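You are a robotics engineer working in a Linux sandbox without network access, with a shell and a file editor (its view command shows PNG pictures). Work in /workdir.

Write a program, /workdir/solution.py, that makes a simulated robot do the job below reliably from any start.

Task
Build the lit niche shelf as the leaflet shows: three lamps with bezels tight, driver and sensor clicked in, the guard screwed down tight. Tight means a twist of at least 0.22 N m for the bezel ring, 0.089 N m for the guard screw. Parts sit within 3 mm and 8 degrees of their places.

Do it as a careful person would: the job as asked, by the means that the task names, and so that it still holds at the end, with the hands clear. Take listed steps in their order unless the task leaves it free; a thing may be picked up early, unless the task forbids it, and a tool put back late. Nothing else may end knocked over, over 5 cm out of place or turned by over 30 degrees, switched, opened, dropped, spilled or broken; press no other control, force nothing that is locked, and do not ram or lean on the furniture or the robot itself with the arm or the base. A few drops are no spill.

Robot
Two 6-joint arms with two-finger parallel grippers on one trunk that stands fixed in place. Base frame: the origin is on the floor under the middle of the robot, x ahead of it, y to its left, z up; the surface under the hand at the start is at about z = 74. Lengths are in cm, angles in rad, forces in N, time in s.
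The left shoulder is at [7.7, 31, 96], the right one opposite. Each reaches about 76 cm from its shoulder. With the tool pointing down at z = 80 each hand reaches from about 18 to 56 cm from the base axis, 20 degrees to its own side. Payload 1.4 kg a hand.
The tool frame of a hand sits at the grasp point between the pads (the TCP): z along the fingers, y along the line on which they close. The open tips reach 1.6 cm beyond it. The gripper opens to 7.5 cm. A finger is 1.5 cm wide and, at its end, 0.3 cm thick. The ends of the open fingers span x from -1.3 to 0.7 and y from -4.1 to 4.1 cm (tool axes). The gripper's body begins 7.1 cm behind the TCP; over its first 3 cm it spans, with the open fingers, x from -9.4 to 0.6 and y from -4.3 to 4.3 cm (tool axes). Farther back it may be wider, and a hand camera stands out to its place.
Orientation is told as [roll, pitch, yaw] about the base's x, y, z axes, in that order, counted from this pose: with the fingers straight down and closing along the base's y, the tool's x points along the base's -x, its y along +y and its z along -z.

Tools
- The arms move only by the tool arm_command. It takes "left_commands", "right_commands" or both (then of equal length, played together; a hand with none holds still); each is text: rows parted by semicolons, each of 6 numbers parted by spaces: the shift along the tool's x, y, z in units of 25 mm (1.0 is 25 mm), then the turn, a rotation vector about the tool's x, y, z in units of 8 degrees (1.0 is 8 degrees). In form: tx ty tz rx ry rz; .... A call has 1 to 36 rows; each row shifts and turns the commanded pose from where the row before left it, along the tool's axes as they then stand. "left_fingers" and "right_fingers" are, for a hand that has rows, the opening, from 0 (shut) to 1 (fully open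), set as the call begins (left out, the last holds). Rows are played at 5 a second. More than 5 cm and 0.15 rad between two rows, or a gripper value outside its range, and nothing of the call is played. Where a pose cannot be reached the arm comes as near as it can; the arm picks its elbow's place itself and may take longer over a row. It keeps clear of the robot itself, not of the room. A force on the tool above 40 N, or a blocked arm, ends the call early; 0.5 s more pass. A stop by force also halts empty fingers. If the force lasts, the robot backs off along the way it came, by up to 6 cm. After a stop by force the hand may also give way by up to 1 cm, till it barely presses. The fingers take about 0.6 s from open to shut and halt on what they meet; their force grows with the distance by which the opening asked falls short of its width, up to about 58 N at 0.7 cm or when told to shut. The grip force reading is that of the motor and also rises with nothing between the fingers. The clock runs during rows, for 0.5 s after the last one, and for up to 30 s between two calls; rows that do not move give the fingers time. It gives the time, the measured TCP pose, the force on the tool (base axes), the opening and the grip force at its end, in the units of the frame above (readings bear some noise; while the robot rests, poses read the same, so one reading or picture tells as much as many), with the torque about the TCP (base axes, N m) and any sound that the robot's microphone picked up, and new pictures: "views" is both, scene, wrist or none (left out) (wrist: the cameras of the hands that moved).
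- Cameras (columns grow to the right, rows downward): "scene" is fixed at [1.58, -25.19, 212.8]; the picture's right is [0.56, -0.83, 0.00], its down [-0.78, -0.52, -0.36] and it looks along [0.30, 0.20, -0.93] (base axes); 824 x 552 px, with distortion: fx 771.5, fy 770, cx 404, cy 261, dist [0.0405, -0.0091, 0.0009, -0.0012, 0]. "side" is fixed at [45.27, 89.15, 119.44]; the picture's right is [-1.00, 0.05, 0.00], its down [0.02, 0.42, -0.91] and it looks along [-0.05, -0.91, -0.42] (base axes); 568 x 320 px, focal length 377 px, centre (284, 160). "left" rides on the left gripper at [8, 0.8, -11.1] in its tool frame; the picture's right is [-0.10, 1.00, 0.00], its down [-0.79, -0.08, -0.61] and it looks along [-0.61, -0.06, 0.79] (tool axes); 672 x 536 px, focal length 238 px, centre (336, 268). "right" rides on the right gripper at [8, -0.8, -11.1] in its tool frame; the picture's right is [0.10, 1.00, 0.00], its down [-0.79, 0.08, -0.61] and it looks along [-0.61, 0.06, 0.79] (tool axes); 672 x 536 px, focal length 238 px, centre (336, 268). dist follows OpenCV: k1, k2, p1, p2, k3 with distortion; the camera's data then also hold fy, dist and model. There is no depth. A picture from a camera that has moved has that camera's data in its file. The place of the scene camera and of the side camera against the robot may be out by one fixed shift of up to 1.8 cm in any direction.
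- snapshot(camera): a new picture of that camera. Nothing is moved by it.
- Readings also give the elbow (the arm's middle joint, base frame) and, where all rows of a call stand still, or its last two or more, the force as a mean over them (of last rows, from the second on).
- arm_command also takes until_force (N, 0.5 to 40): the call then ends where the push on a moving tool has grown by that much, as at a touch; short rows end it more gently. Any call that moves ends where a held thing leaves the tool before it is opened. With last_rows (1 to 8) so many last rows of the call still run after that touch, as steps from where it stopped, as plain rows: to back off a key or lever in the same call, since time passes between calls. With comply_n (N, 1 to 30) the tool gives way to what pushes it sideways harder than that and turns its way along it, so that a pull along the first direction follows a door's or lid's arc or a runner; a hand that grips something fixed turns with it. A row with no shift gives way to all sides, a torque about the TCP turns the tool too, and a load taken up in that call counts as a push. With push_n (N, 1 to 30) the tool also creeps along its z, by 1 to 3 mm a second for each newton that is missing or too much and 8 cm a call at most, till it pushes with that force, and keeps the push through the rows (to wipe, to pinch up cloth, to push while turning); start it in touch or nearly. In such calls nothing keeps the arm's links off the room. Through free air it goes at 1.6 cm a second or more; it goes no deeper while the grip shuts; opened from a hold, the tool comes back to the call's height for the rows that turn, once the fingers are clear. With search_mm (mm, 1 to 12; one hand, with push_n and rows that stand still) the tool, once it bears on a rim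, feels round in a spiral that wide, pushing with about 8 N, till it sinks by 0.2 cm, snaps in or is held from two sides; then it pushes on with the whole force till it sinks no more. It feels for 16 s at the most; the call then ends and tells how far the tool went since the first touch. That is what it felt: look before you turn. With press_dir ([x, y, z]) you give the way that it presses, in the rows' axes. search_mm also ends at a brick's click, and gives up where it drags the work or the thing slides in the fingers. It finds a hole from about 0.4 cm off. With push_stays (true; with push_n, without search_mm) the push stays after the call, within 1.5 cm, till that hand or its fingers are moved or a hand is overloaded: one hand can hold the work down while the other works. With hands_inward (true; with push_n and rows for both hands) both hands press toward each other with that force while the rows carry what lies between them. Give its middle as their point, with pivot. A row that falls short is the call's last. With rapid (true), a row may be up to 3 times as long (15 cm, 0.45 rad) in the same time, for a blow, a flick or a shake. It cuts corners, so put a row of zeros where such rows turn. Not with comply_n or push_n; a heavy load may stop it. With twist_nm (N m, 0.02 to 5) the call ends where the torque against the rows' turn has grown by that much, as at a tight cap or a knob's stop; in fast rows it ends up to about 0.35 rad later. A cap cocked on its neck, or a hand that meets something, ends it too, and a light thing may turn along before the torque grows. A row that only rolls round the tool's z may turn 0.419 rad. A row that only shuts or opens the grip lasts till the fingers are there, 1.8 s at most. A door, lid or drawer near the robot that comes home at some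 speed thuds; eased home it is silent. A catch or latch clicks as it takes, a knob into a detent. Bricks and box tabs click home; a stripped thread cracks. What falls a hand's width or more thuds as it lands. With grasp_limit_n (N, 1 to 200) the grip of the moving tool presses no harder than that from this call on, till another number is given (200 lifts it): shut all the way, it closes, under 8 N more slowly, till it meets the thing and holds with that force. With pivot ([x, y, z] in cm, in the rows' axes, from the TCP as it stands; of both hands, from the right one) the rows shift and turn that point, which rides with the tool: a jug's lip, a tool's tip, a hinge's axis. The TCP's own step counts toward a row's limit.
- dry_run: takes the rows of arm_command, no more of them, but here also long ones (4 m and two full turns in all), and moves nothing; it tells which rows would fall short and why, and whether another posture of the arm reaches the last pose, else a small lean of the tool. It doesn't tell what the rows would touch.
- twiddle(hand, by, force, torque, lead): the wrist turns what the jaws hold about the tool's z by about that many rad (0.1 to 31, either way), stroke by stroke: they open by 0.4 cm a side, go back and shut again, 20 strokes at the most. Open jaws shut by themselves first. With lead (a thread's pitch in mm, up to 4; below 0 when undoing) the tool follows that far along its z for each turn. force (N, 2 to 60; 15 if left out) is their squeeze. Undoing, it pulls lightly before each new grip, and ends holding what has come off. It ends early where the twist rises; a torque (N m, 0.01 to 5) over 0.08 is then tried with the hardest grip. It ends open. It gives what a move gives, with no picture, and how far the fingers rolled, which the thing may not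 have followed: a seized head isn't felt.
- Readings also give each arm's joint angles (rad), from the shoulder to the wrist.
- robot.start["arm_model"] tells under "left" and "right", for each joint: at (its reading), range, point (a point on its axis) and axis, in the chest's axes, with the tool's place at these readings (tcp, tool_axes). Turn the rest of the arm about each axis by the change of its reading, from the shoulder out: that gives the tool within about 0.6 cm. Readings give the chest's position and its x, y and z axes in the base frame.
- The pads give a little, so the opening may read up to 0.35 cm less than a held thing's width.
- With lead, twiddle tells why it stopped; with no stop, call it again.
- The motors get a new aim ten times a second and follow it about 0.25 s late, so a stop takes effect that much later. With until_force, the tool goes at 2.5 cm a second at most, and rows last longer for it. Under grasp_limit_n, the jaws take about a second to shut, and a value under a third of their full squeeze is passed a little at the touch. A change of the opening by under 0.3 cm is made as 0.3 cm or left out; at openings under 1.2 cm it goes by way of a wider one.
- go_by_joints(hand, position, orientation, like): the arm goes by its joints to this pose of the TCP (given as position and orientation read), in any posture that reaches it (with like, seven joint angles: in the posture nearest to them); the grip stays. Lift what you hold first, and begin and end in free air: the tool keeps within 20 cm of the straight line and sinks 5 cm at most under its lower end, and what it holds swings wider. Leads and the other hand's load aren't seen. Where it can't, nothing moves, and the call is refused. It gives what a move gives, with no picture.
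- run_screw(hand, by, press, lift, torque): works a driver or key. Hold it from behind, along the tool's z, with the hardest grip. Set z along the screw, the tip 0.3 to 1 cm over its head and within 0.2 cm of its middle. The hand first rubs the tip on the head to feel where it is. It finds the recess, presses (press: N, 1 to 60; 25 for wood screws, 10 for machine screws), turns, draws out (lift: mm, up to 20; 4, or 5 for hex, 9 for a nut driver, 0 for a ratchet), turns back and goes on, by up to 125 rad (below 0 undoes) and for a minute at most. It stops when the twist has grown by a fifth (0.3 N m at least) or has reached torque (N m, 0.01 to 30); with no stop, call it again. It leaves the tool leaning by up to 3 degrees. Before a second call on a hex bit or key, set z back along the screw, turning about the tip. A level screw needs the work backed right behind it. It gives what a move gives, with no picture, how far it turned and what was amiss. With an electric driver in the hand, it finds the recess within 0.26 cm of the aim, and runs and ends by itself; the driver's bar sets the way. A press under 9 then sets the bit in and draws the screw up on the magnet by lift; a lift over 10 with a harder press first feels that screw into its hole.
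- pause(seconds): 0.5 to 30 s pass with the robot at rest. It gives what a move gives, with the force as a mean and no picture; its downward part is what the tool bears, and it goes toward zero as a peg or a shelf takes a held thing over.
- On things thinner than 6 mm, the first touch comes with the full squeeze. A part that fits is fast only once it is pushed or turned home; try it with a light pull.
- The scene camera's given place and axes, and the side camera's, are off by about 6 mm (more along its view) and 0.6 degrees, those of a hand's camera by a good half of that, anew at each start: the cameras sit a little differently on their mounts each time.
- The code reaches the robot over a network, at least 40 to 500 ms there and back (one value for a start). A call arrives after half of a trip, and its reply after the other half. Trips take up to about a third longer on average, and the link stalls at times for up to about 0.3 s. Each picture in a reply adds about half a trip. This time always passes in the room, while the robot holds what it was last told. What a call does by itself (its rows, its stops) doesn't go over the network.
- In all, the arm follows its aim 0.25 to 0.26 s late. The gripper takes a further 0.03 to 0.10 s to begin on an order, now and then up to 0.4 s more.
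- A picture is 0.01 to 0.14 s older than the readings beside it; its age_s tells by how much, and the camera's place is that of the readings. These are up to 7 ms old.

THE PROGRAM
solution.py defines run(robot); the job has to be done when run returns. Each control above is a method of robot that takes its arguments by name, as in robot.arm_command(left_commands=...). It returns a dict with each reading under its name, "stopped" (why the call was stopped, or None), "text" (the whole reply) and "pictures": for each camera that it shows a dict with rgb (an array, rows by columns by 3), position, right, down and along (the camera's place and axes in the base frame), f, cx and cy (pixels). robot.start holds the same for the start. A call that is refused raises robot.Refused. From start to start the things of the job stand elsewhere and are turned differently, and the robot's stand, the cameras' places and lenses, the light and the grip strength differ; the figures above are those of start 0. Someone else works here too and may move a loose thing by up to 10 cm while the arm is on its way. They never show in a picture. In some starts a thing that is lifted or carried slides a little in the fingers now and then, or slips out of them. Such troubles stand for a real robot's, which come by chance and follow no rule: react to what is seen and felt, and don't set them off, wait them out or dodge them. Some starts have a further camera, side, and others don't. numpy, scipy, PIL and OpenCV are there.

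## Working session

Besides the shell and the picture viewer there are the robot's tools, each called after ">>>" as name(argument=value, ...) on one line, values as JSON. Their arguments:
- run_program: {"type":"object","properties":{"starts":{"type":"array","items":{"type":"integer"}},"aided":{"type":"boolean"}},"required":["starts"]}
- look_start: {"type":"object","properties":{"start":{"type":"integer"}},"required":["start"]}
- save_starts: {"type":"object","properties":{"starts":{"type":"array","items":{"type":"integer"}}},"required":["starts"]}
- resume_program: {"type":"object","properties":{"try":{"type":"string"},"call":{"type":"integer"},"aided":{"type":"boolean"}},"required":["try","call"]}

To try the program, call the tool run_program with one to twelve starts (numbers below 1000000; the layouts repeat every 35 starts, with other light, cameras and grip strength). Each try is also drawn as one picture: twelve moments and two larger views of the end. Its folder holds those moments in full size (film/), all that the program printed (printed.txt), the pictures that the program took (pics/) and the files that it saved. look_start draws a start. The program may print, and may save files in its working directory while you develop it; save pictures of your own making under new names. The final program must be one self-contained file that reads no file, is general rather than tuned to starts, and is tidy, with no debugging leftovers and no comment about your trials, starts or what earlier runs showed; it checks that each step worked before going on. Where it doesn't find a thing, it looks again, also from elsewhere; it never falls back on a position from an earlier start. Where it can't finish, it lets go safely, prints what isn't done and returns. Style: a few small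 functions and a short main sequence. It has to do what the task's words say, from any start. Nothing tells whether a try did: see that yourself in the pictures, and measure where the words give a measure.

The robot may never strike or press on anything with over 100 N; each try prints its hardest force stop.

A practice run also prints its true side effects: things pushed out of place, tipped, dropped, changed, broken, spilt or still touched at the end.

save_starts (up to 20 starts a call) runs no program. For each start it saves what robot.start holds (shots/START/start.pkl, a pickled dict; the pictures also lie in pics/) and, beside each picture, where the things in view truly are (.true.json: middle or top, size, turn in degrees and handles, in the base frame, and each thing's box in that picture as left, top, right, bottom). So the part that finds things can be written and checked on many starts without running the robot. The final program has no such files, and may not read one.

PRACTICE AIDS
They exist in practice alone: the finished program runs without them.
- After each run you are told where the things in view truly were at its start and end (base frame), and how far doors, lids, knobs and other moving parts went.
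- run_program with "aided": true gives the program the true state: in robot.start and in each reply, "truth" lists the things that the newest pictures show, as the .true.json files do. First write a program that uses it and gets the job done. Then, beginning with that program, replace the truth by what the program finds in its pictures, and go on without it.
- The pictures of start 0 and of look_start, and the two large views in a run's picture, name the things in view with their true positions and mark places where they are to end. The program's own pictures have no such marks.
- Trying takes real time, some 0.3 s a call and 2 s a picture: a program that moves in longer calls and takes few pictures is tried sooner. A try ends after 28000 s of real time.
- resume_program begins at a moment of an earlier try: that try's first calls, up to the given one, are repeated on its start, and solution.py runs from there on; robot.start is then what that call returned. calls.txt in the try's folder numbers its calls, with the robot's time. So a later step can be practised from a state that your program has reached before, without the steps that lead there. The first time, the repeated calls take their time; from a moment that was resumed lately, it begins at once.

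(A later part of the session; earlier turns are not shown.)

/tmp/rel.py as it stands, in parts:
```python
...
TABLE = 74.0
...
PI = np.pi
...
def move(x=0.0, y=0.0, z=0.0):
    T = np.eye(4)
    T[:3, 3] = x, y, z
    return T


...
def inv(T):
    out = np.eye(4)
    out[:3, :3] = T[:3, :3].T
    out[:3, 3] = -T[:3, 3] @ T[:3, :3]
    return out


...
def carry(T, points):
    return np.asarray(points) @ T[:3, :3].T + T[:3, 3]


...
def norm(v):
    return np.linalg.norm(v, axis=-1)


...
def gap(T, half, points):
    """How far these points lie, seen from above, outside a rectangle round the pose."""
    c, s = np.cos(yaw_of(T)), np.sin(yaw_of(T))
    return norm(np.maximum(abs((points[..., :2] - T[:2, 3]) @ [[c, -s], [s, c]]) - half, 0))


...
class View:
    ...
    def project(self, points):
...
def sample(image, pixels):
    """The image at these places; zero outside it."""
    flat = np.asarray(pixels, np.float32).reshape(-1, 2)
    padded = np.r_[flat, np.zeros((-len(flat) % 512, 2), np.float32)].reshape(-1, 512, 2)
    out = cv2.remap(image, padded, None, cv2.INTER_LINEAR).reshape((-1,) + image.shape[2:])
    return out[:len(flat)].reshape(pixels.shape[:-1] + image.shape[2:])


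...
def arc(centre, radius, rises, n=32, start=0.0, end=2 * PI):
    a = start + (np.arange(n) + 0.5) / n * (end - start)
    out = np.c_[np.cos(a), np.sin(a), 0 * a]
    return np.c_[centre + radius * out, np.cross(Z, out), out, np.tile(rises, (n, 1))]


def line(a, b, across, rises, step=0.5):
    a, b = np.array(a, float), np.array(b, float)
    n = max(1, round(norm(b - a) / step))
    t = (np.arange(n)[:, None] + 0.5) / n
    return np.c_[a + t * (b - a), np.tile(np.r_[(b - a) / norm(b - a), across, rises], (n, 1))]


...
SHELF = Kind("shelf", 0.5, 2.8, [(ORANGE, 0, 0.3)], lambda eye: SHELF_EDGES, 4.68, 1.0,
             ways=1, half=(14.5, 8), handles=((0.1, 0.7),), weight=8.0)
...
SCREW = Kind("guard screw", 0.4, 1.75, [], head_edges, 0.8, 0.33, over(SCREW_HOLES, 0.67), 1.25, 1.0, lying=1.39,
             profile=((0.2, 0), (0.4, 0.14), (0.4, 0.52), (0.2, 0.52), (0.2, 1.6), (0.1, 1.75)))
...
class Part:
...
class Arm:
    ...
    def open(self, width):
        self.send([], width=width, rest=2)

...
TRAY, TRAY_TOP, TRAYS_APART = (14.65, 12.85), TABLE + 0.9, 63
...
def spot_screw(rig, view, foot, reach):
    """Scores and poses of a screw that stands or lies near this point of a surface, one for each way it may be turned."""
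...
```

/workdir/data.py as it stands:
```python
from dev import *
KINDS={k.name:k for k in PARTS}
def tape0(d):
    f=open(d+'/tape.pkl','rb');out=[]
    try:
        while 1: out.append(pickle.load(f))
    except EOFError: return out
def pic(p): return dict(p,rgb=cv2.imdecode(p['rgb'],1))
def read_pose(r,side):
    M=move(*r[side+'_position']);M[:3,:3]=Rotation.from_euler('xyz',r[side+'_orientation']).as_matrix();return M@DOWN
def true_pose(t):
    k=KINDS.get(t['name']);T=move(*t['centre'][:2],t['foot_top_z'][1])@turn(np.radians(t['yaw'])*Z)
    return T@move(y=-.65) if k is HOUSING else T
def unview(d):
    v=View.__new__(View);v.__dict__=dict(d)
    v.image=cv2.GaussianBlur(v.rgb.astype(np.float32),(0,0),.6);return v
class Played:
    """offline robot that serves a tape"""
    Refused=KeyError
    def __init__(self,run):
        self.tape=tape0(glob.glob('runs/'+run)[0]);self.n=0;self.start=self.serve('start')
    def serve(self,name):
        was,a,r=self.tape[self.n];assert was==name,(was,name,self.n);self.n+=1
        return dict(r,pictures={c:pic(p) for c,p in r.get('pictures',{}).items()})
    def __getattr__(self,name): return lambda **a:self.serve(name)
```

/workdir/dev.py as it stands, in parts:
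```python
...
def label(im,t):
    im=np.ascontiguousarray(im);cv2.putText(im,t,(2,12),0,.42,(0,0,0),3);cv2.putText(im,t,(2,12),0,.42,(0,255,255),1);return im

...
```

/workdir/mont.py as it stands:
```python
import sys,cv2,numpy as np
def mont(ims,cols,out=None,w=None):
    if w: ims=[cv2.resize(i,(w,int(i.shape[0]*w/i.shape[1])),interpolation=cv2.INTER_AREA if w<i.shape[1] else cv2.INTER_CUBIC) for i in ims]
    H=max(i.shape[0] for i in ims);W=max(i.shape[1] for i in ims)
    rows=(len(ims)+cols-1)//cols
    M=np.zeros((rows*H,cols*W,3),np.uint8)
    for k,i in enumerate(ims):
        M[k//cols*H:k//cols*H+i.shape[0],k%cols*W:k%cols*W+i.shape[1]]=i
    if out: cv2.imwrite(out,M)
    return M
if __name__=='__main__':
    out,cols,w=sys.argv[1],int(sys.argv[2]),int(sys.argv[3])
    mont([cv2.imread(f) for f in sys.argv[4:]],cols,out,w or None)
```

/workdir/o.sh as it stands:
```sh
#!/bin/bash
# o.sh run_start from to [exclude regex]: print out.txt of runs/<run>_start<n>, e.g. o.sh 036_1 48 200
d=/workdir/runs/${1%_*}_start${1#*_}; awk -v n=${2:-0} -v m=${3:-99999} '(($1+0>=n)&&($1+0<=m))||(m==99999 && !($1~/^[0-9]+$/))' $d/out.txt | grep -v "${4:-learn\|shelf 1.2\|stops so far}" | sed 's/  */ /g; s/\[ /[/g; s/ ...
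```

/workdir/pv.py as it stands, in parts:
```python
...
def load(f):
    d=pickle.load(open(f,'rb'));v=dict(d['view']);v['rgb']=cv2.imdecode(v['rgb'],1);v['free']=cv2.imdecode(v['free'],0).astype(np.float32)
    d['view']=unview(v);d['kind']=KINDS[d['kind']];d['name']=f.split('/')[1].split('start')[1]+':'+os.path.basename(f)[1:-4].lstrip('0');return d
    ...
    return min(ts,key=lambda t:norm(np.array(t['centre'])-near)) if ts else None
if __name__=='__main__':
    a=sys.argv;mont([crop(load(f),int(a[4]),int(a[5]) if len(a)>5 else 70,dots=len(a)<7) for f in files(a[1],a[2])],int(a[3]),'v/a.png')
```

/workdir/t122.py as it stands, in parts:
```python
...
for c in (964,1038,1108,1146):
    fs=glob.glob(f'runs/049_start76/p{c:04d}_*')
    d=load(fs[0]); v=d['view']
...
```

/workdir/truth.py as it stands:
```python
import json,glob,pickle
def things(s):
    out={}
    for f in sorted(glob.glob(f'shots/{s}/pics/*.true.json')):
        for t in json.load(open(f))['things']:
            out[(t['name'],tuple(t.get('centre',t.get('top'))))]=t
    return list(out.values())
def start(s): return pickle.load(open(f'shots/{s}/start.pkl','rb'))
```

View /workdir/v/a.png

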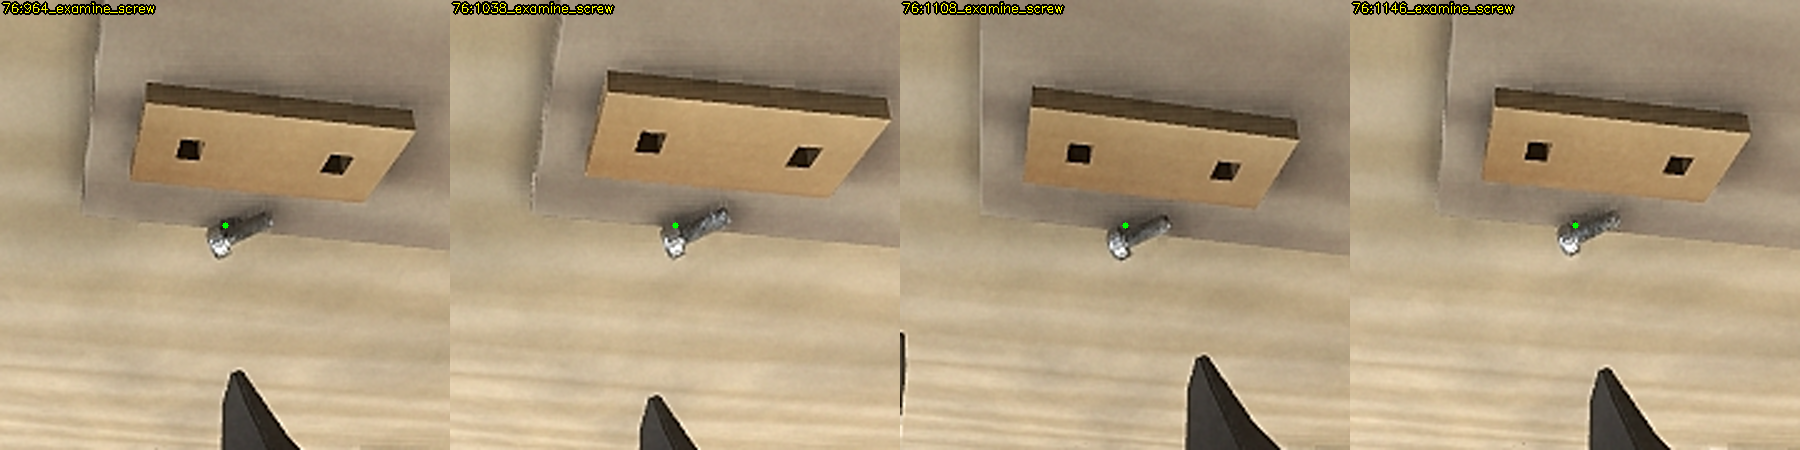

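```bash
cd /workdir && cat rp.py | head -40; cat dev.py; ls runs/04[5-9]*/p*examine_screw* | wc -l; cat ed.py
```

```text
# offline replay of a taped run with the solution that ran; stops at a call and gives the live frames
import sys,os,pickle,glob,cv2,numpy as np
class Halt(BaseException): pass
def replay(sol,run,stop,hook=None):
    os.makedirs('/tmp/rp',exist_ok=True); os.chdir('/tmp/rp')
    G={'__name__':'sol'}; exec(compile(open('/workdir/runs/'+sol).read(),sol,'exec'),G)
    f=open(f'/workdir/runs/{run}/tape.pkl','rb')
    class P:
        Refused=KeyError; n=0
        def __init__(s): s.start=s.serve('start')
        def serve(s,name):
            if s.n>stop: raise Halt()
            was,a,r=pickle.load(f); assert was==name,(was,name,s.n); s.n+=1
            return dict(r,pictures={c:dict(p,rgb=cv2.imdecode(p['rgb'],1)) for c,p in r.get('pictures',{}).items()})
        def __getattr__(s,name): return lambda **a:s.serve(name)
    class T:
        def __init__(s,robot): s.robot=robot; s.start=robot.start; s.Refused=KeyError
        def __getattr__(s,name):
            def call(**a):
                r=getattr(s.robot,name)(**a); G['_calls'][0]+=1; return r
            return call
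    G['Tape']=T; tr=G['trace']; G['trace']=lambda w,*a: None if w=='picture' else tr(w,*a)
    if hook: hook(G)
    try: G['run'](P())
    except Halt: pass
    os.chdir('/workdir'); return G,G['RIG'][0]
# offline helpers: exec the sources
import glob,pickle,sys,json
for _f in sorted(glob.glob('/workdir/src/[a-x]_*.py')): exec(compile(open(_f).read(),_f,'exec'))
from mont import mont
from truth import things,start
np.set_printoptions(precision=3,suppress=True,linewidth=190)
def overlay(view,E,T,agrees=None,s=3,pad=12,size=None):
    u=view.project(carry(T,E[:,:3]));H,W=view.rgb.shape[:2]
    x0,y0=np.clip(u.min(0)-pad,0,[W-20,H-20]).astype(int);x1,y1=np.clip(u.max(0)+pad,[x0+20,y0+20],[W,H]).astype(int)
    if size: s=size/max(x1-x0,y1-y0)
    im=cv2.resize(view.rgb[y0:y1,x0:x1,::-1],None,fx=s,fy=s,interpolation=cv2.INTER_CUBIC)
    for i,v in enumerate(u):
        c=(0,255,0) if agrees is None or agrees[i] else (0,0,255)
        if abs(v).max()<3000: cv2.circle(im,tuple(np.round(((v-[x0,y0]+.5)*s-.5)*16).astype(int)),14,c,-1,cv2.LINE_AA,4)
    return im
def label(im,t):
    im=np.ascontiguousarray(im);cv2.putText(im,t,(2,12),0,.42,(0,0,0),3);cv2.putText(im,t,(2,12),0,.42,(0,255,255),1);return im

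LOG=[]
def trace(*a): LOG.append(a)
class Fake:
    def __init__(self,s): self.start=start(s)
2226
def sub(p,a,b):
    p='/workdir/'+(p if '.' in p else 'src/'+p+'.py');s=open(p).read();assert s.count(a)==1,(p,a,s.count(a));open(p,'w').write(s.replace(a,b))
def cut(p,a,b,new):
    "replace from the start of text a up to (not including) text b; b=None: to the end"
    p='/workdir/'+(p if '.' in p else 'src/'+p+'.py');s=open(p).read();assert s.count(a)==1,(p,a,s.count(a));i=s.index(a);j=len(s) if b is None else s.index(b,i+1)
    open(p,'w').write(s[:i]+new+s[j:])
```

```bash
cd /workdir && cat > t123.py <<'E'
from pv import *
import types,time
old_metal=metal
def streaks(image, length):
    out=np.full_like(image,-np.inf); n=int(length)//2*2+1
    for a in np.arange(10)*PI/10:
        end=np.round(n//2*np.array([np.cos(a),np.sin(a)])).astype(int)
        k=cv2.line(np.zeros((n,n),np.uint8),(n//2-end).tolist(),(n//2+end).tolist(),1)
        out=np.maximum(out,cv2.morphologyEx(image,cv2.MORPH_OPEN,k))
    return out
def new_metal(rig, view, point):
    tabs=False
    rgb, plain = view.rgb.copy(), (view.free > 0) & ~np.asarray(tabs)
    rgb[~plain] = np.median(rgb[plain], 0)
    cm = view.focal[0] / max(carry(inv(view.pose), point)[2], 5)
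    own, wood = np.log(view.rgb + np.float32(8)), np.log(cv2.medianBlur(rgb, 41) + np.float32(8))
    lighter = (own - wood)[..., 1]
    own, wood = own[..., 2] - own[..., 0], wood[..., 2] - wood[..., 0]
    strips = np.minimum(streaks(cv2.GaussianBlur(own,(0,0),1), 2.6*cm), cv2.dilate(wood, np.ones((81,81))))
    bluer = own - np.maximum(wood, strips)
    shine = np.clip(np.maximum(bluer / 0.2, (abs(lighter + 0.1) - 0.3) / 0.5 + 5 * np.minimum(bluer, 0)), 0, 1)
    solid = cv2.GaussianBlur(shine, (0, 0), 1) * view.free > 0.62
    _, spots, boxes, _ = cv2.connectedComponentsWithStats(solid.astype(np.uint8))
    large = norm(boxes[:, 2:4]) > 3.8 * cm
    return shine * view.free * (cv2.dilate((large[spots] & solid).astype(np.uint8), np.ones((5, 5))) == 0)
rig=types.SimpleNamespace(shelf=move(-100),trays=[move(-100)]*2)
def both(d,P):
    global metal
    import pv,dev
    res=[]
    for m in (old_metal,new_metal):
        spot_screw.__globals__['metal']=m
        sc,T=max(spot_screw(rig,d['view'],P,3.0),key=lambda x:x[0]); res.append((sc,T))
    return res
def show(d,P,half=60,k=2.0):
    v=d['view'];u=np.clip(v.project(P).astype(int),0,[671,535]);out=[]
    for im in [v.rgb[...,::-1]]+[np.repeat((255*m(rig,v,P)).astype(np.uint8)[...,None],3,2) for m in (old_metal,new_metal)]:
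        out.append(cv2.resize(np.pad(im,((half,half),(half,half),(0,0)))[u[1]:u[1]+2*half,u[0]:u[0]+2*half],None,fx=k,fy=k,interpolation=cv2.INTER_CUBIC))
    return np.hstack(out)
if __name__=='__main__':
    ims=[]
    for c,P in ((964,[65.3,-29.8,74.9]),(1108,[65.3,-29.8,74.9]),(912,[56.2,-32.6,74.9]),(1628,[51.1,50,74.9])):
        d=load(glob.glob(f'runs/049_start76/p{c:04d}_*')[0]);P=np.array(P);t=time.time()
        r=both(d,P);print(c,[(round(s,2),Part(SCREW,T).middle) for s,T in r],time.time()-t)
        ims.append(label(show(d,P),d['name']))
    mont(ims,2,'v/a.png')
E
rm -f v/a.png; python3 t123.py
```

```text
964 [(np.float32(0.18), array([ 62.713, -31.47 ,  75.347])), (np.float32(0.43), array([ 65.034, -29.505,  75.171]))] 1.4954242706298828
1108 [(np.float32(0.21), array([ 62.809, -31.564,  74.961])), (np.float32(0.46), array([ 65.174, -29.5  ,  75.227]))] 1.3605806827545166
912 [(np.float32(0.5), array([ 56.048, -33.383,  75.182])), (np.float32(0.51), array([ 56.048, -33.383,  75.182]))] 1.265573263168335
1628 [(np.float32(0.22), array([51.536, 49.201, 75.231])), (np.float32(0.08), array([49.95 , 52.212, 75.871]))] 1.2375500202178955
```

View /workdir/v/a.png

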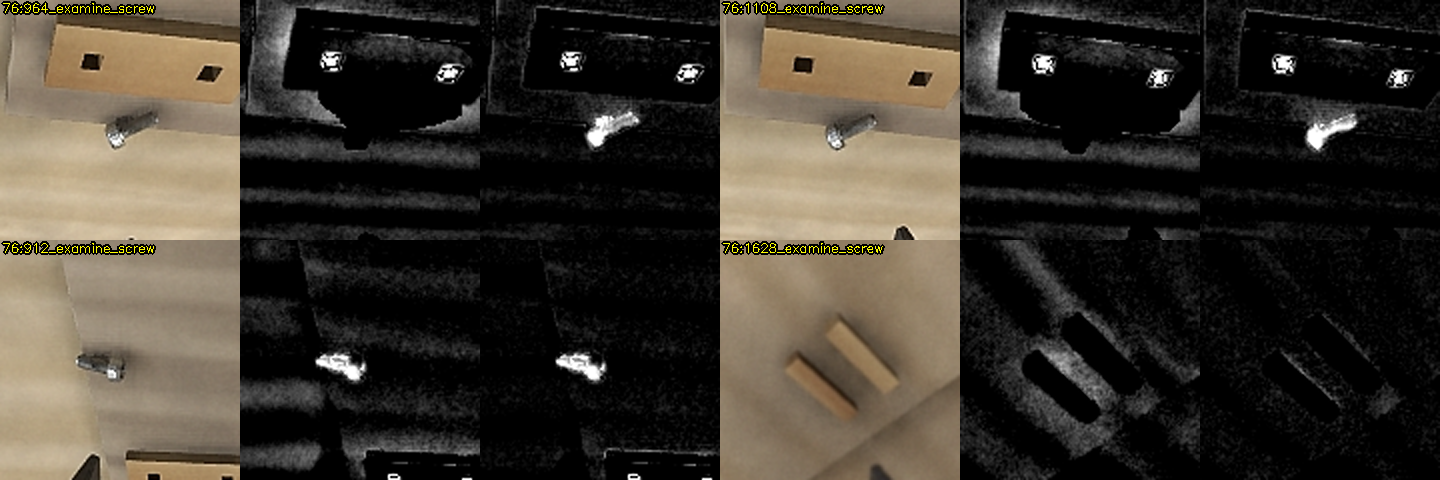

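```bash
cd /workdir && cat > t124.py <<'E'
from t123 import *
import random
from multiprocessing import Pool
fs=sorted(glob.glob('runs/04[3-9]*/p*examine_screw*'))
random.seed(1)
by={}
for f in fs: by.setdefault(f.split('/')[1],[]).append(f)
pick=[]
for r,l in by.items(): pick+= l[:3]+random.sample(l[3:],min(4,len(l[3:])))
def job(f):
    cv2.setNumThreads(1)
    d=load(f);P=Part(SCREW,d['pose']).middle
    if gap(d['shelf'],SHELF.half,P)<3: return None
    P[2]=TRAY_TOP if P[2]>74.8 else TABLE
    r=both(d,P);return f,P,r[0][0],r[1][0],norm(Part(SCREW,r[0][1]).middle-Part(SCREW,r[1][1]).middle),Part(SCREW,r[1][1]).middle
if __name__=='__main__':
    print(len(pick))
    with Pool(2) as p: res=[r for r in p.map(job,pick) if r]
    pickle.dump(res,open('/tmp/t124.pkl','wb'))
    o=np.array([r[2] for r in res]);n=np.array([r[3] for r in res])
    bins=[-1,.2,.3,.35,.4,.5,2]
    print(np.histogram2d(o,n,[bins,bins])[0].astype(int))
E
time python3 t124.py; cat build.py y0.py | head -80
```

```text
281
[[ 19   7   3   1   2   0]
 [  6  11   5   0   2   0]
 [  3   3   0   0   0   0]
 [  0   2   1   0   2   0]
 [  0   2   0   1  29  15]
 [  0   0   0   0   1 142]]
# build.py MAIN [run_folder call]: development build, optionally replaying a tape up to a call
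import glob,sys
src=''.join(open(f).read() for f in sorted(glob.glob('/workdir/src/[a-x]_*.py')))
tail="""

_run = run
def run(robot):
    try: _run(Tape(robot))
    except Exception:
        say(traceback.format_exc()); print('EXC')
"""
if len(sys.argv)>2: tail+=f"REPLAY = ({glob.glob('/workdir/runs/'+sys.argv[2]+'*')[0]!r}, {int(sys.argv[3])})\n"
open('/workdir/solution.py','w').write(src+open('/workdir/debug.py').read()+'\n\n'+open(sys.argv[1]).read()+tail)
compile(open('/workdir/solution.py').read(),'s','exec')
def now(rig): return max(arm.reply['time_s'] for arm in rig.arms)
_persist = persist
def persist(rig, step, *a):
    name = step.__name__ if not a else (a[0].name if isinstance(a[0], Kind) else 'fix-' + a[0].kind.name.split()[-1]).split()[-1]
    if a and isinstance(a[0], Kind): name += str([T is a[1] for T in a[0].seats].index(True))
    t = now(rig); say('=====', name, 'at', round(t), time.strftime('%H:%M:%S'), 'cpu', round(time.process_time()))
    try: _persist(rig, step, *a); say('##', name, 'OK', round(now(rig) - t))
    except MISHAPS as e: say('##', name, 'FAILED', e); raise
real	7m11.099s
user	13m54.485s
sys	0m17.177s
```

```bash
cd /workdir && cat debug.py | head -70 && cat > t125.py <<'E'
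from t123 import *
res=pickle.load(open('/tmp/t124.pkl','rb'))
sel=[r for r in res if (r[3]>0.33 and r[2]<0.3) or (r[2]>0.38 and r[3]<0.38)]
ims=[]
for f,P,o,n,dd,mid in sel[:12]:
    d=load(f);print(f[5:],round(o,2),round(n,2),mid.round(1))
    ims.append(label(show(d,mid,50,1.8),d['name'][:9]+' %.2f %.2f'%(o,n)))
mont(ims,3,'v/a.png')
E
rm -f v/a.png; python3 t125.py
```

```text
# ---- development only
import os, pickle, time, traceback
np.set_printoptions(precision=1, suppress=True, linewidth=200)
_out = open('out.txt', 'w'); _n = [0]; _calls = [0]; QUIET = set(); REPLAY = None; RIG = []; LAST = [0]; LIMIT = [4200]; SIDE = [False]
def say(*a): print(f'{_calls[0]:4d}', *a, file=_out, flush=True)
class suppress(suppress):
    def __exit__(self, kind, error, tb):
        if kind: LAST[0] = error if isinstance(error, Trouble) else ''.join(traceback.format_exception(error))
        return super().__exit__(kind, error, tb)
def keep(name, obj):
    _n[0] += 1
    pickle.dump(obj, open(f'k{_n[0]:03d}_{name}.pkl', 'wb'))
def trace(what, *a):
    if what == 'send':
        r = a[0].reply
        extra = [l for l in r['text'].split('\n') if not l.startswith(('left_', 'right_', 'chest', 'time_s', 'stops so far')) and 'joints allow' not in l]
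        if extra: say('   !', r['time_s'], a[0].side, extra)
    elif what == 'picture':
        name, arm, view, part = a
        d = dict(view.__dict__, image=None, rgb=cv2.imencode('.png', view.rgb, [cv2.IMWRITE_PNG_COMPRESSION, 1])[1], free=cv2.imencode('.png', view.free.astype(np.uint8))[1])
        pickle.dump(dict(view=d, hand=arm.pose, width=arm.width, side=arm.side, kind=part.kind.name, pose=part.pose, truth=arm.reply.get('truth'), shelf=RIG[0].shelf), open(f'p{_calls[0]:04d}_{name}_{part.kind.name.split()[-1]}.pkl', 'wb'))
    elif what in QUIET: pass
    elif what == 'rig': RIG.append(a[0])
    elif what == 'side':
        arm, T, way, go = a
        if go and SIDE[0]:
            p0 = arm.pose[:3, 3]
            arm.send([arm.aim_at(move(*way * s) @ T) for s in (.25, .5, .75, 1.0)], rest=1)
            say('   side', np.array([(arm.pose[:3, 3] - p0) @ way * 10, (arm.pose[2, 3] - p0[2]) * 10]))
            arm.send([arm.aim_at(move(*way * s) @ T) for s in (.5, 0)], rest=1)
    elif what.startswith('TROUBLE') and not isinstance(a[0], Trouble): say('   TROUBLE Error', traceback.format_exc())
    else: say('  ', what, *a)
class Tape:
    def __init__(self, robot):
        self.robot, self.file, self.old = robot, open('tape.pkl', 'wb'), []
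        self.Refused = getattr(robot, 'Refused', Exception)
        if REPLAY:
            f = open(REPLAY[0] + '/tape.pkl', 'rb')
            try:
                while len(self.old) <= REPLAY[1]: self.old.append(pickle.load(f))
            except EOFError: pass
        self.start = self.serve('start', {})
    def serve(self, name, args):
        if self.old:
            was, old_args, reply = self.old.pop(0)
            assert was == name, (was, name, _calls[0])
            pickle.dump((was, old_args, reply), self.file); self.file.flush()
            for cam, p in reply.get('pictures', {}).items():
                p['rgb'] = cv2.imdecode(p['rgb'], 1)
            return reply
        reply = self.robot.start if name == 'start' else getattr(self.robot, name)(**args)
        light = dict(reply, pictures={c: dict(p, rgb=cv2.imencode('.png', p['rgb'], [cv2.IMWRITE_PNG_COMPRESSION, 1])[1]) for c, p in reply.get('pictures', {}).items()})
        pickle.dump((name, args, light), self.file); self.file.flush()
        return reply
    def __getattr__(self, name):
        def call(**args):
            reply = self.serve(name, args); _calls[0] += 1
            if reply.get('time_s', 0) > LIMIT[0]: raise KeyError('time limit')
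            return reply
        return call
043_start0/p0267_examine_screw.pkl 0.27 0.35 [ 51.7 -47.8  74.3]
043_start13/p0341_examine_screw.pkl 0.4 0.25 [32.2 28.  75.5]
043_start15/p1153_examine_screw.pkl 0.11 0.49 [ 58.3 -30.   75.2]
043_start20/p0364_examine_screw.pkl 0.3 0.35 [ 59.2 -39.4  74.4]
048_start37/p0226_examine_screw.pkl 0.09 0.49 [82.8 25.6 75.2]
048_start42/p0120_examine_screw.pkl 0.23 0.35 [37.5 47.4 75.8]
048_start45/p0246_examine_screw.pkl 0.15 0.38 [54.5 23.1 75.2]
048_start48/p0212_examine_screw.pkl 0.1 0.35 [34.  26.9 75.2]
048_start48/p0224_examine_screw.pkl 0.41 0.27 [33.4 34.2 75.2]
048_start53/p0730_examine_screw.pkl 0.28 0.45 [73.8 -4.5 74.3]
049_start73/p0949_examine_screw.pkl 0.26 0.41 [74.8  7.7 75.8]
049_start76/p1252_examine_screw.pkl 0.42 0.21 [86.8 23.8 74.3]
```

View /workdir/v/a.png

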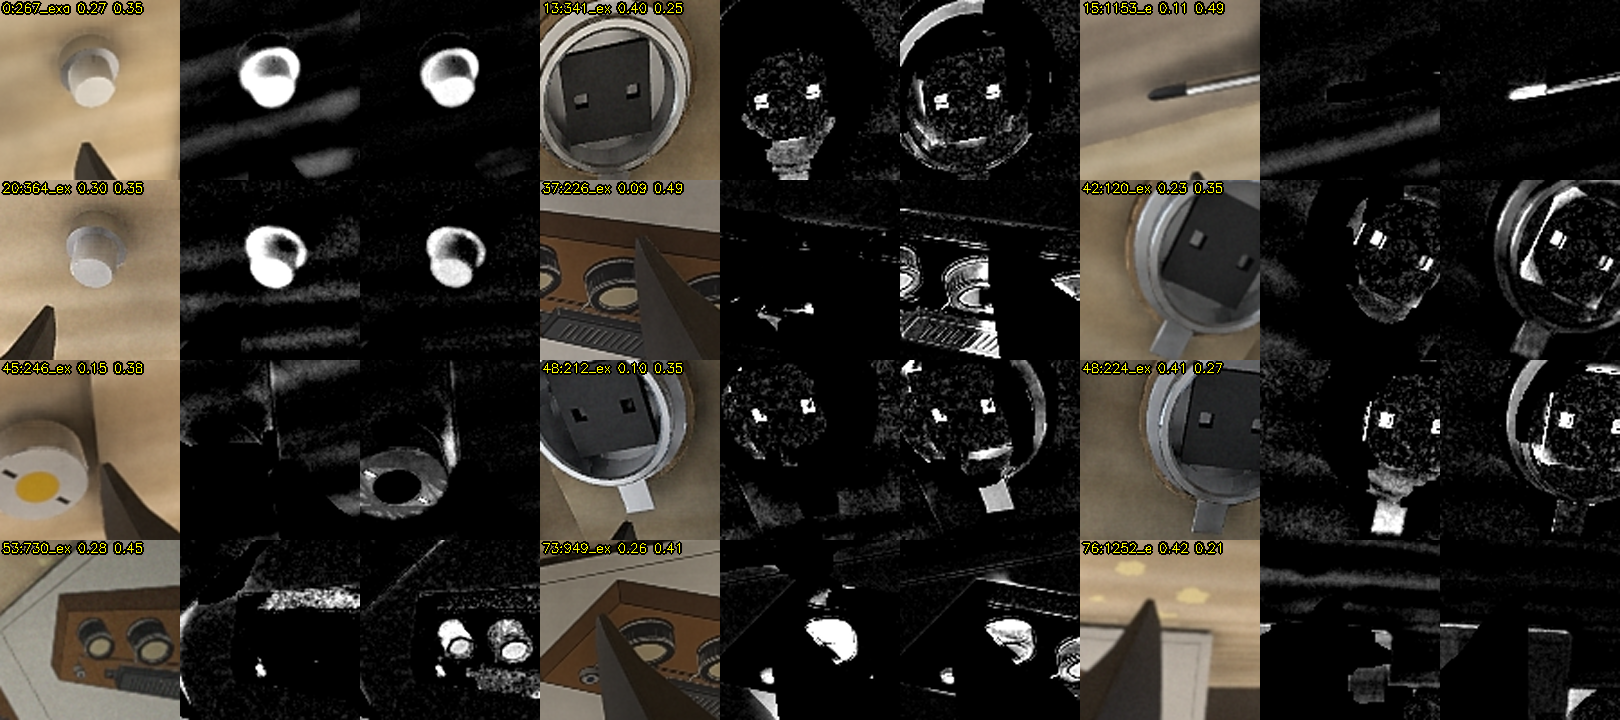

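```bash
cd /workdir && grep -n "LOW\b\|HIGH\b" src/a_geom.py; sed -n '/^class View/,/^def edge_scores/p' src/b_vision.py | head -70; sed -n '/^def gap/,/^$/p;/^def shifted/,/^$/p;/^def sample/,/^$/p' src/a_geom.py src/b_vision.py; echo; grep -h -B1 'examine guard screw' runs/04[89]*/out.txt | awk '/settle/{gsub(/[][]/," ");m=$5;for(i=6;i<=8;i++)if($i<m)m=$i;z=$11;next} /examine/{gsub(/[][]/," "); if(m!=""&&$9>=0.4)print int(m), z, $9; m=""}' | sort -n | awk '{a[NR]=$0} END{print NR; for(i=NR-22;i<=NR;i++)printf "%s | ", a[i]}'
```

```text
135:LOW = np.array([-2.58, -1.536, 0.30, -1.536, 0.035, -2.059])
136:HIGH = np.array([2.58, 2.059, 3.054, 1.536, 3.107, 2.059])
class View:
    """A picture with the pose of its camera and a mask of what the gripper leaves free."""

    def __init__(self, picture, pose=None):
        self.rgb = picture["rgb"]
        self.image = cv2.GaussianBlur(self.rgb.astype(np.float32), (0, 0), 0.6)
        self.free = np.ones(self.rgb.shape[:2], np.float32)
        self.focal = np.array([picture["f"], picture.get("fy", picture["f"])])
        self.centre = np.array([picture["cx"], picture["cy"]]) - 0.5
        self.dist = picture.get("dist")
        if pose is None:
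            pose = move(*picture["position"])
            axes = np.array([picture["right"], picture["down"], picture["along"]]).T
            pose[:3, :3] = Rotation.from_matrix(axes).as_matrix()
        self.pose = pose

    @property
    def eye(self):
        return self.pose[:3, 3]

    def project(self, points):
        local = (points - self.eye) @ self.pose[:3, :3]
        u = local[..., :2] / np.maximum(local[..., 2:], 0.01)
        if self.dist is not None:
            k1, k2, p1, p2, k3 = self.dist
            x, y = u[..., 0], u[..., 1]
            r = x * x + y * y
            g = 1 + r * (k1 + r * (k2 + r * k3))
            u = np.stack([x * g + 2 * p1 * x * y + p2 * (r + 2 * x * x),
                          y * g + p1 * (r + 2 * y * y) + 2 * p2 * x * y], -1)
        return u * self.focal + self.centre

    def hull(self, points):
        return cv2.convexHull(np.clip(self.project(points), -3000, 3000).round().astype(np.int32))

    def hide(self, points, margin=2):
        """Mask the outline of these points."""
        cv2.fillConvexPoly(self.free, self.hull(points), 0)
        cv2.polylines(self.free, [self.hull(points)], True, 0, 2 * margin + 1)


def sample(image, pixels):
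    """The image at these places; zero outside it."""
    flat = np.asarray(pixels, np.float32).reshape(-1, 2)
    padded = np.r_[flat, np.zeros((-len(flat) % 512, 2), np.float32)].reshape(-1, 512, 2)
    out = cv2.remap(image, padded, None, cv2.INTER_LINEAR).reshape((-1,) + image.shape[2:])
    return out[:len(flat)].reshape(pixels.shape[:-1] + image.shape[2:])


# An edge model has a row for each point: place, direction along the edge, direction across it,
# and the mix of red, green and blue that rises in that direction.
LIGHTER = np.array([0.6, 0.4, 0.0])
BLUER = np.array([0.0, 0.0, 1.0])
PALER = np.array([-1.15, 0.75, 0.75])


def arc(centre, radius, rises, n=32, start=0.0, end=2 * PI):
    a = start + (np.arange(n) + 0.5) / n * (end - start)
    out = np.c_[np.cos(a), np.sin(a), 0 * a]
    return np.c_[centre + radius * out, np.cross(Z, out), out, np.tile(rises, (n, 1))]


def line(a, b, across, rises, step=0.5):
    a, b = np.array(a, float), np.array(b, float)
    n = max(1, round(norm(b - a) / step))
    t = (np.arange(n)[:, None] + 0.5) / n
    return np.c_[a + t * (b - a), np.tile(np.r_[(b - a) / norm(b - a), across, rises], (n, 1))]


def rectangle(centre, x, y, rises, step=0.5, corner=0.15):
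def shifted(T, xs, ys, zs=(0.0,)):
    """The pose, shifted over a grid in the base's axes."""
    grid = np.stack(np.meshgrid(xs, ys, zs), -1).reshape(-1, 3)
    poses = np.tile(T, (len(grid), 1, 1))
    poses[:, :3, 3] += grid
    return poses

def gap(T, half, points):
    """How far these points lie, seen from above, outside a rectangle round the pose."""
    c, s = np.cos(yaw_of(T)), np.sin(yaw_of(T))
    return norm(np.maximum(abs((points[..., :2] - T[:2, 3]) @ [[c, -s], [s, c]]) - half, 0))

def sample(image, pixels):
    """The image at these places; zero outside it."""
    flat = np.asarray(pixels, np.float32).reshape(-1, 2)
    padded = np.r_[flat, np.zeros((-len(flat) % 512, 2), np.float32)].reshape(-1, 512, 2)
    out = cv2.remap(image, padded, None, cv2.INTER_LINEAR).reshape((-1,) + image.shape[2:])
    return out[:len(flat)].reshape(pixels.shape[:-1] + image.shape[2:])


189
12 75.5 0.52 | 13 75.2 0.53 | 13 75.2 0.57 | 15 75.2 0.54 | 15 76.9 0.48 | 18 77.2 0.52 | 19 74.4 0.51 | 19 75.3 0.46 | 20 73.7 0.41 | 22 74.3 0.45 | 23 74.6 0.52 | 23 77.8 0.4 | 27 74.3 0.43 | 36 78.5 0.45 | 76 77.9 0.44 | 81 78.7 0.4 | 88 76.9 0.42 | 112 78.7 0.47 | 181 71.2 0.4 | 211 78.3 0.41 | 243 73. 0.42 | 321 72.9 0.43 | 948 77.3 0.51 | 
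```

```bash
cd /workdir && cat > t126.py <<'E'
from pv import *
rows=[]
for f in sorted(glob.glob('runs/04[69]*/p*check_diffuser*')):
    d=load(f);v=d['view'];T=d['pose']
    P=np.vstack([0*Z]+[arc(0*Z,r,Z,16)[:,:3] for r in (0.6,1.2,1.9)])
    u=v.project(carry(T,P));ok=sample(v.free,u)>0.9
    r,g,b=np.log(sample(v.image,u)[ok]+8).T
    rows.append((np.ptp(g),np.ptp(b-r),ok.sum(),f[5:]))
rows.sort(key=lambda r:-r[1])
print(len(rows));[print(np.round(r[:3],2),r[3]) for r in rows[:8]]
rows.sort(key=lambda r:-r[0]);[print(np.round(r[:3],2),r[3]) for r in rows[:8]]
E
python3 t126.py; grep -h 'load' runs/049_start71/out.txt | sed -n 1,3p; ./o.sh 049_71 195 225 'learn\|shelf 1.2\|stops so far\|rehearse' 130 | tail -32
```

```text
76
[ 0.28  1.16 49.  ] 046_start21/p0358_check_diffuser.pkl
[ 0.56  0.84 49.  ] 049_start71/p0252_check_diffuser.pkl
[ 1.36  0.75 49.  ] 049_start74/p0754_check_diffuser.pkl
[ 1.25  0.57 49.  ] 046_start18/p0835_check_diffuser.pkl
[ 0.87  0.52 49.  ] 046_start18/p0642_check_diffuser.pkl
[ 0.36  0.32 49.  ] 049_start71/p0384_check_diffuser.pkl
[ 0.22  0.1  49.  ] 049_start70/p0257_check_diffuser.pkl
[ 0.15  0.1  49.  ] 046_start21/p0314_check_diffuser.pkl
[ 1.36  0.75 49.  ] 049_start74/p0754_check_diffuser.pkl
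[ 1.25  0.57 49.  ] 046_start18/p0835_check_diffuser.pkl
[ 0.87  0.52 49.  ] 046_start18/p0642_check_diffuser.pkl
[ 0.56  0.84 49.  ] 049_start71/p0252_check_diffuser.pkl
[ 0.36  0.32 49.  ] 049_start71/p0384_check_diffuser.pkl
[ 0.28  1.16 49.  ] 046_start21/p0358_check_diffuser.pkl
[ 0.27  0.02 49.  ] 046_start30/p0260_check_diffuser.pkl
[ 0.26  0.03 49.  ] 049_start78/p0235_check_diffuser.pkl
  64    load False 0.88 61 [-0.1 -0.2 -0.6  0.  -0.5  0.6]
  66    load False 0.87 59 [ 0.2  0.1 -0.3  0.2 -0.3  0.2]
  68    load False 0.93 63 [ 0.1  0.1 -0.2  0.  -0.4  0.1]
 195 load True 0.82 59 [-2.7 0. -2.6 0.1 -1.2 0.4]
 198 load False 0.83 60 [-0. -0. 0. 0.2 0.1 0.]
 199 off seat [1. -0. 3.9] [-0.1 -0. -0.]
 200 load False 0.81 58 [-0. -0. 0.1 0.1 0.1 -0.]
 200 off seat [0.5 0.1 4.] [0.2 -0.1 -0.1]
 204 track light module 0.8 [-0. 0. 0.] tilt 0.0
 204 check light module [0.2 0.1 0.] 0.39796576261480254 [0.1 0.1 -0.2]
 204 ## module2 OK 61
 204 ===== diffuser0 at 514 16:07:53 cpu 48
 209 examine diffuser left [62.7 28.4 74.6] 0.97 [-0.2 -0.7 0.5] tilt 0.0
 209 plan diffuser [62.5 27.8 75.7] tilt 0.0 left direct 4.0 best 4.0 take 2.2 hand tilt 18.0 None
 211 track diffuser 1.0 [0.1 0.1 0.1] tilt 0.0
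 214 track diffuser 0.92 [0. -0.2 -0.] tilt 0.0
 215 lowered [1.2 1.2 2.1 -0.2 -0.2 0.2]
 218 shut 4.76 30.9
 221 load False 0.84 38 [-1.7 -0.1 -1.3 -0. -0.2 -0.]
 225 load False 0.73 33 [0.2 0.1 -0.4 -0.1 -0.2 -0.]
```

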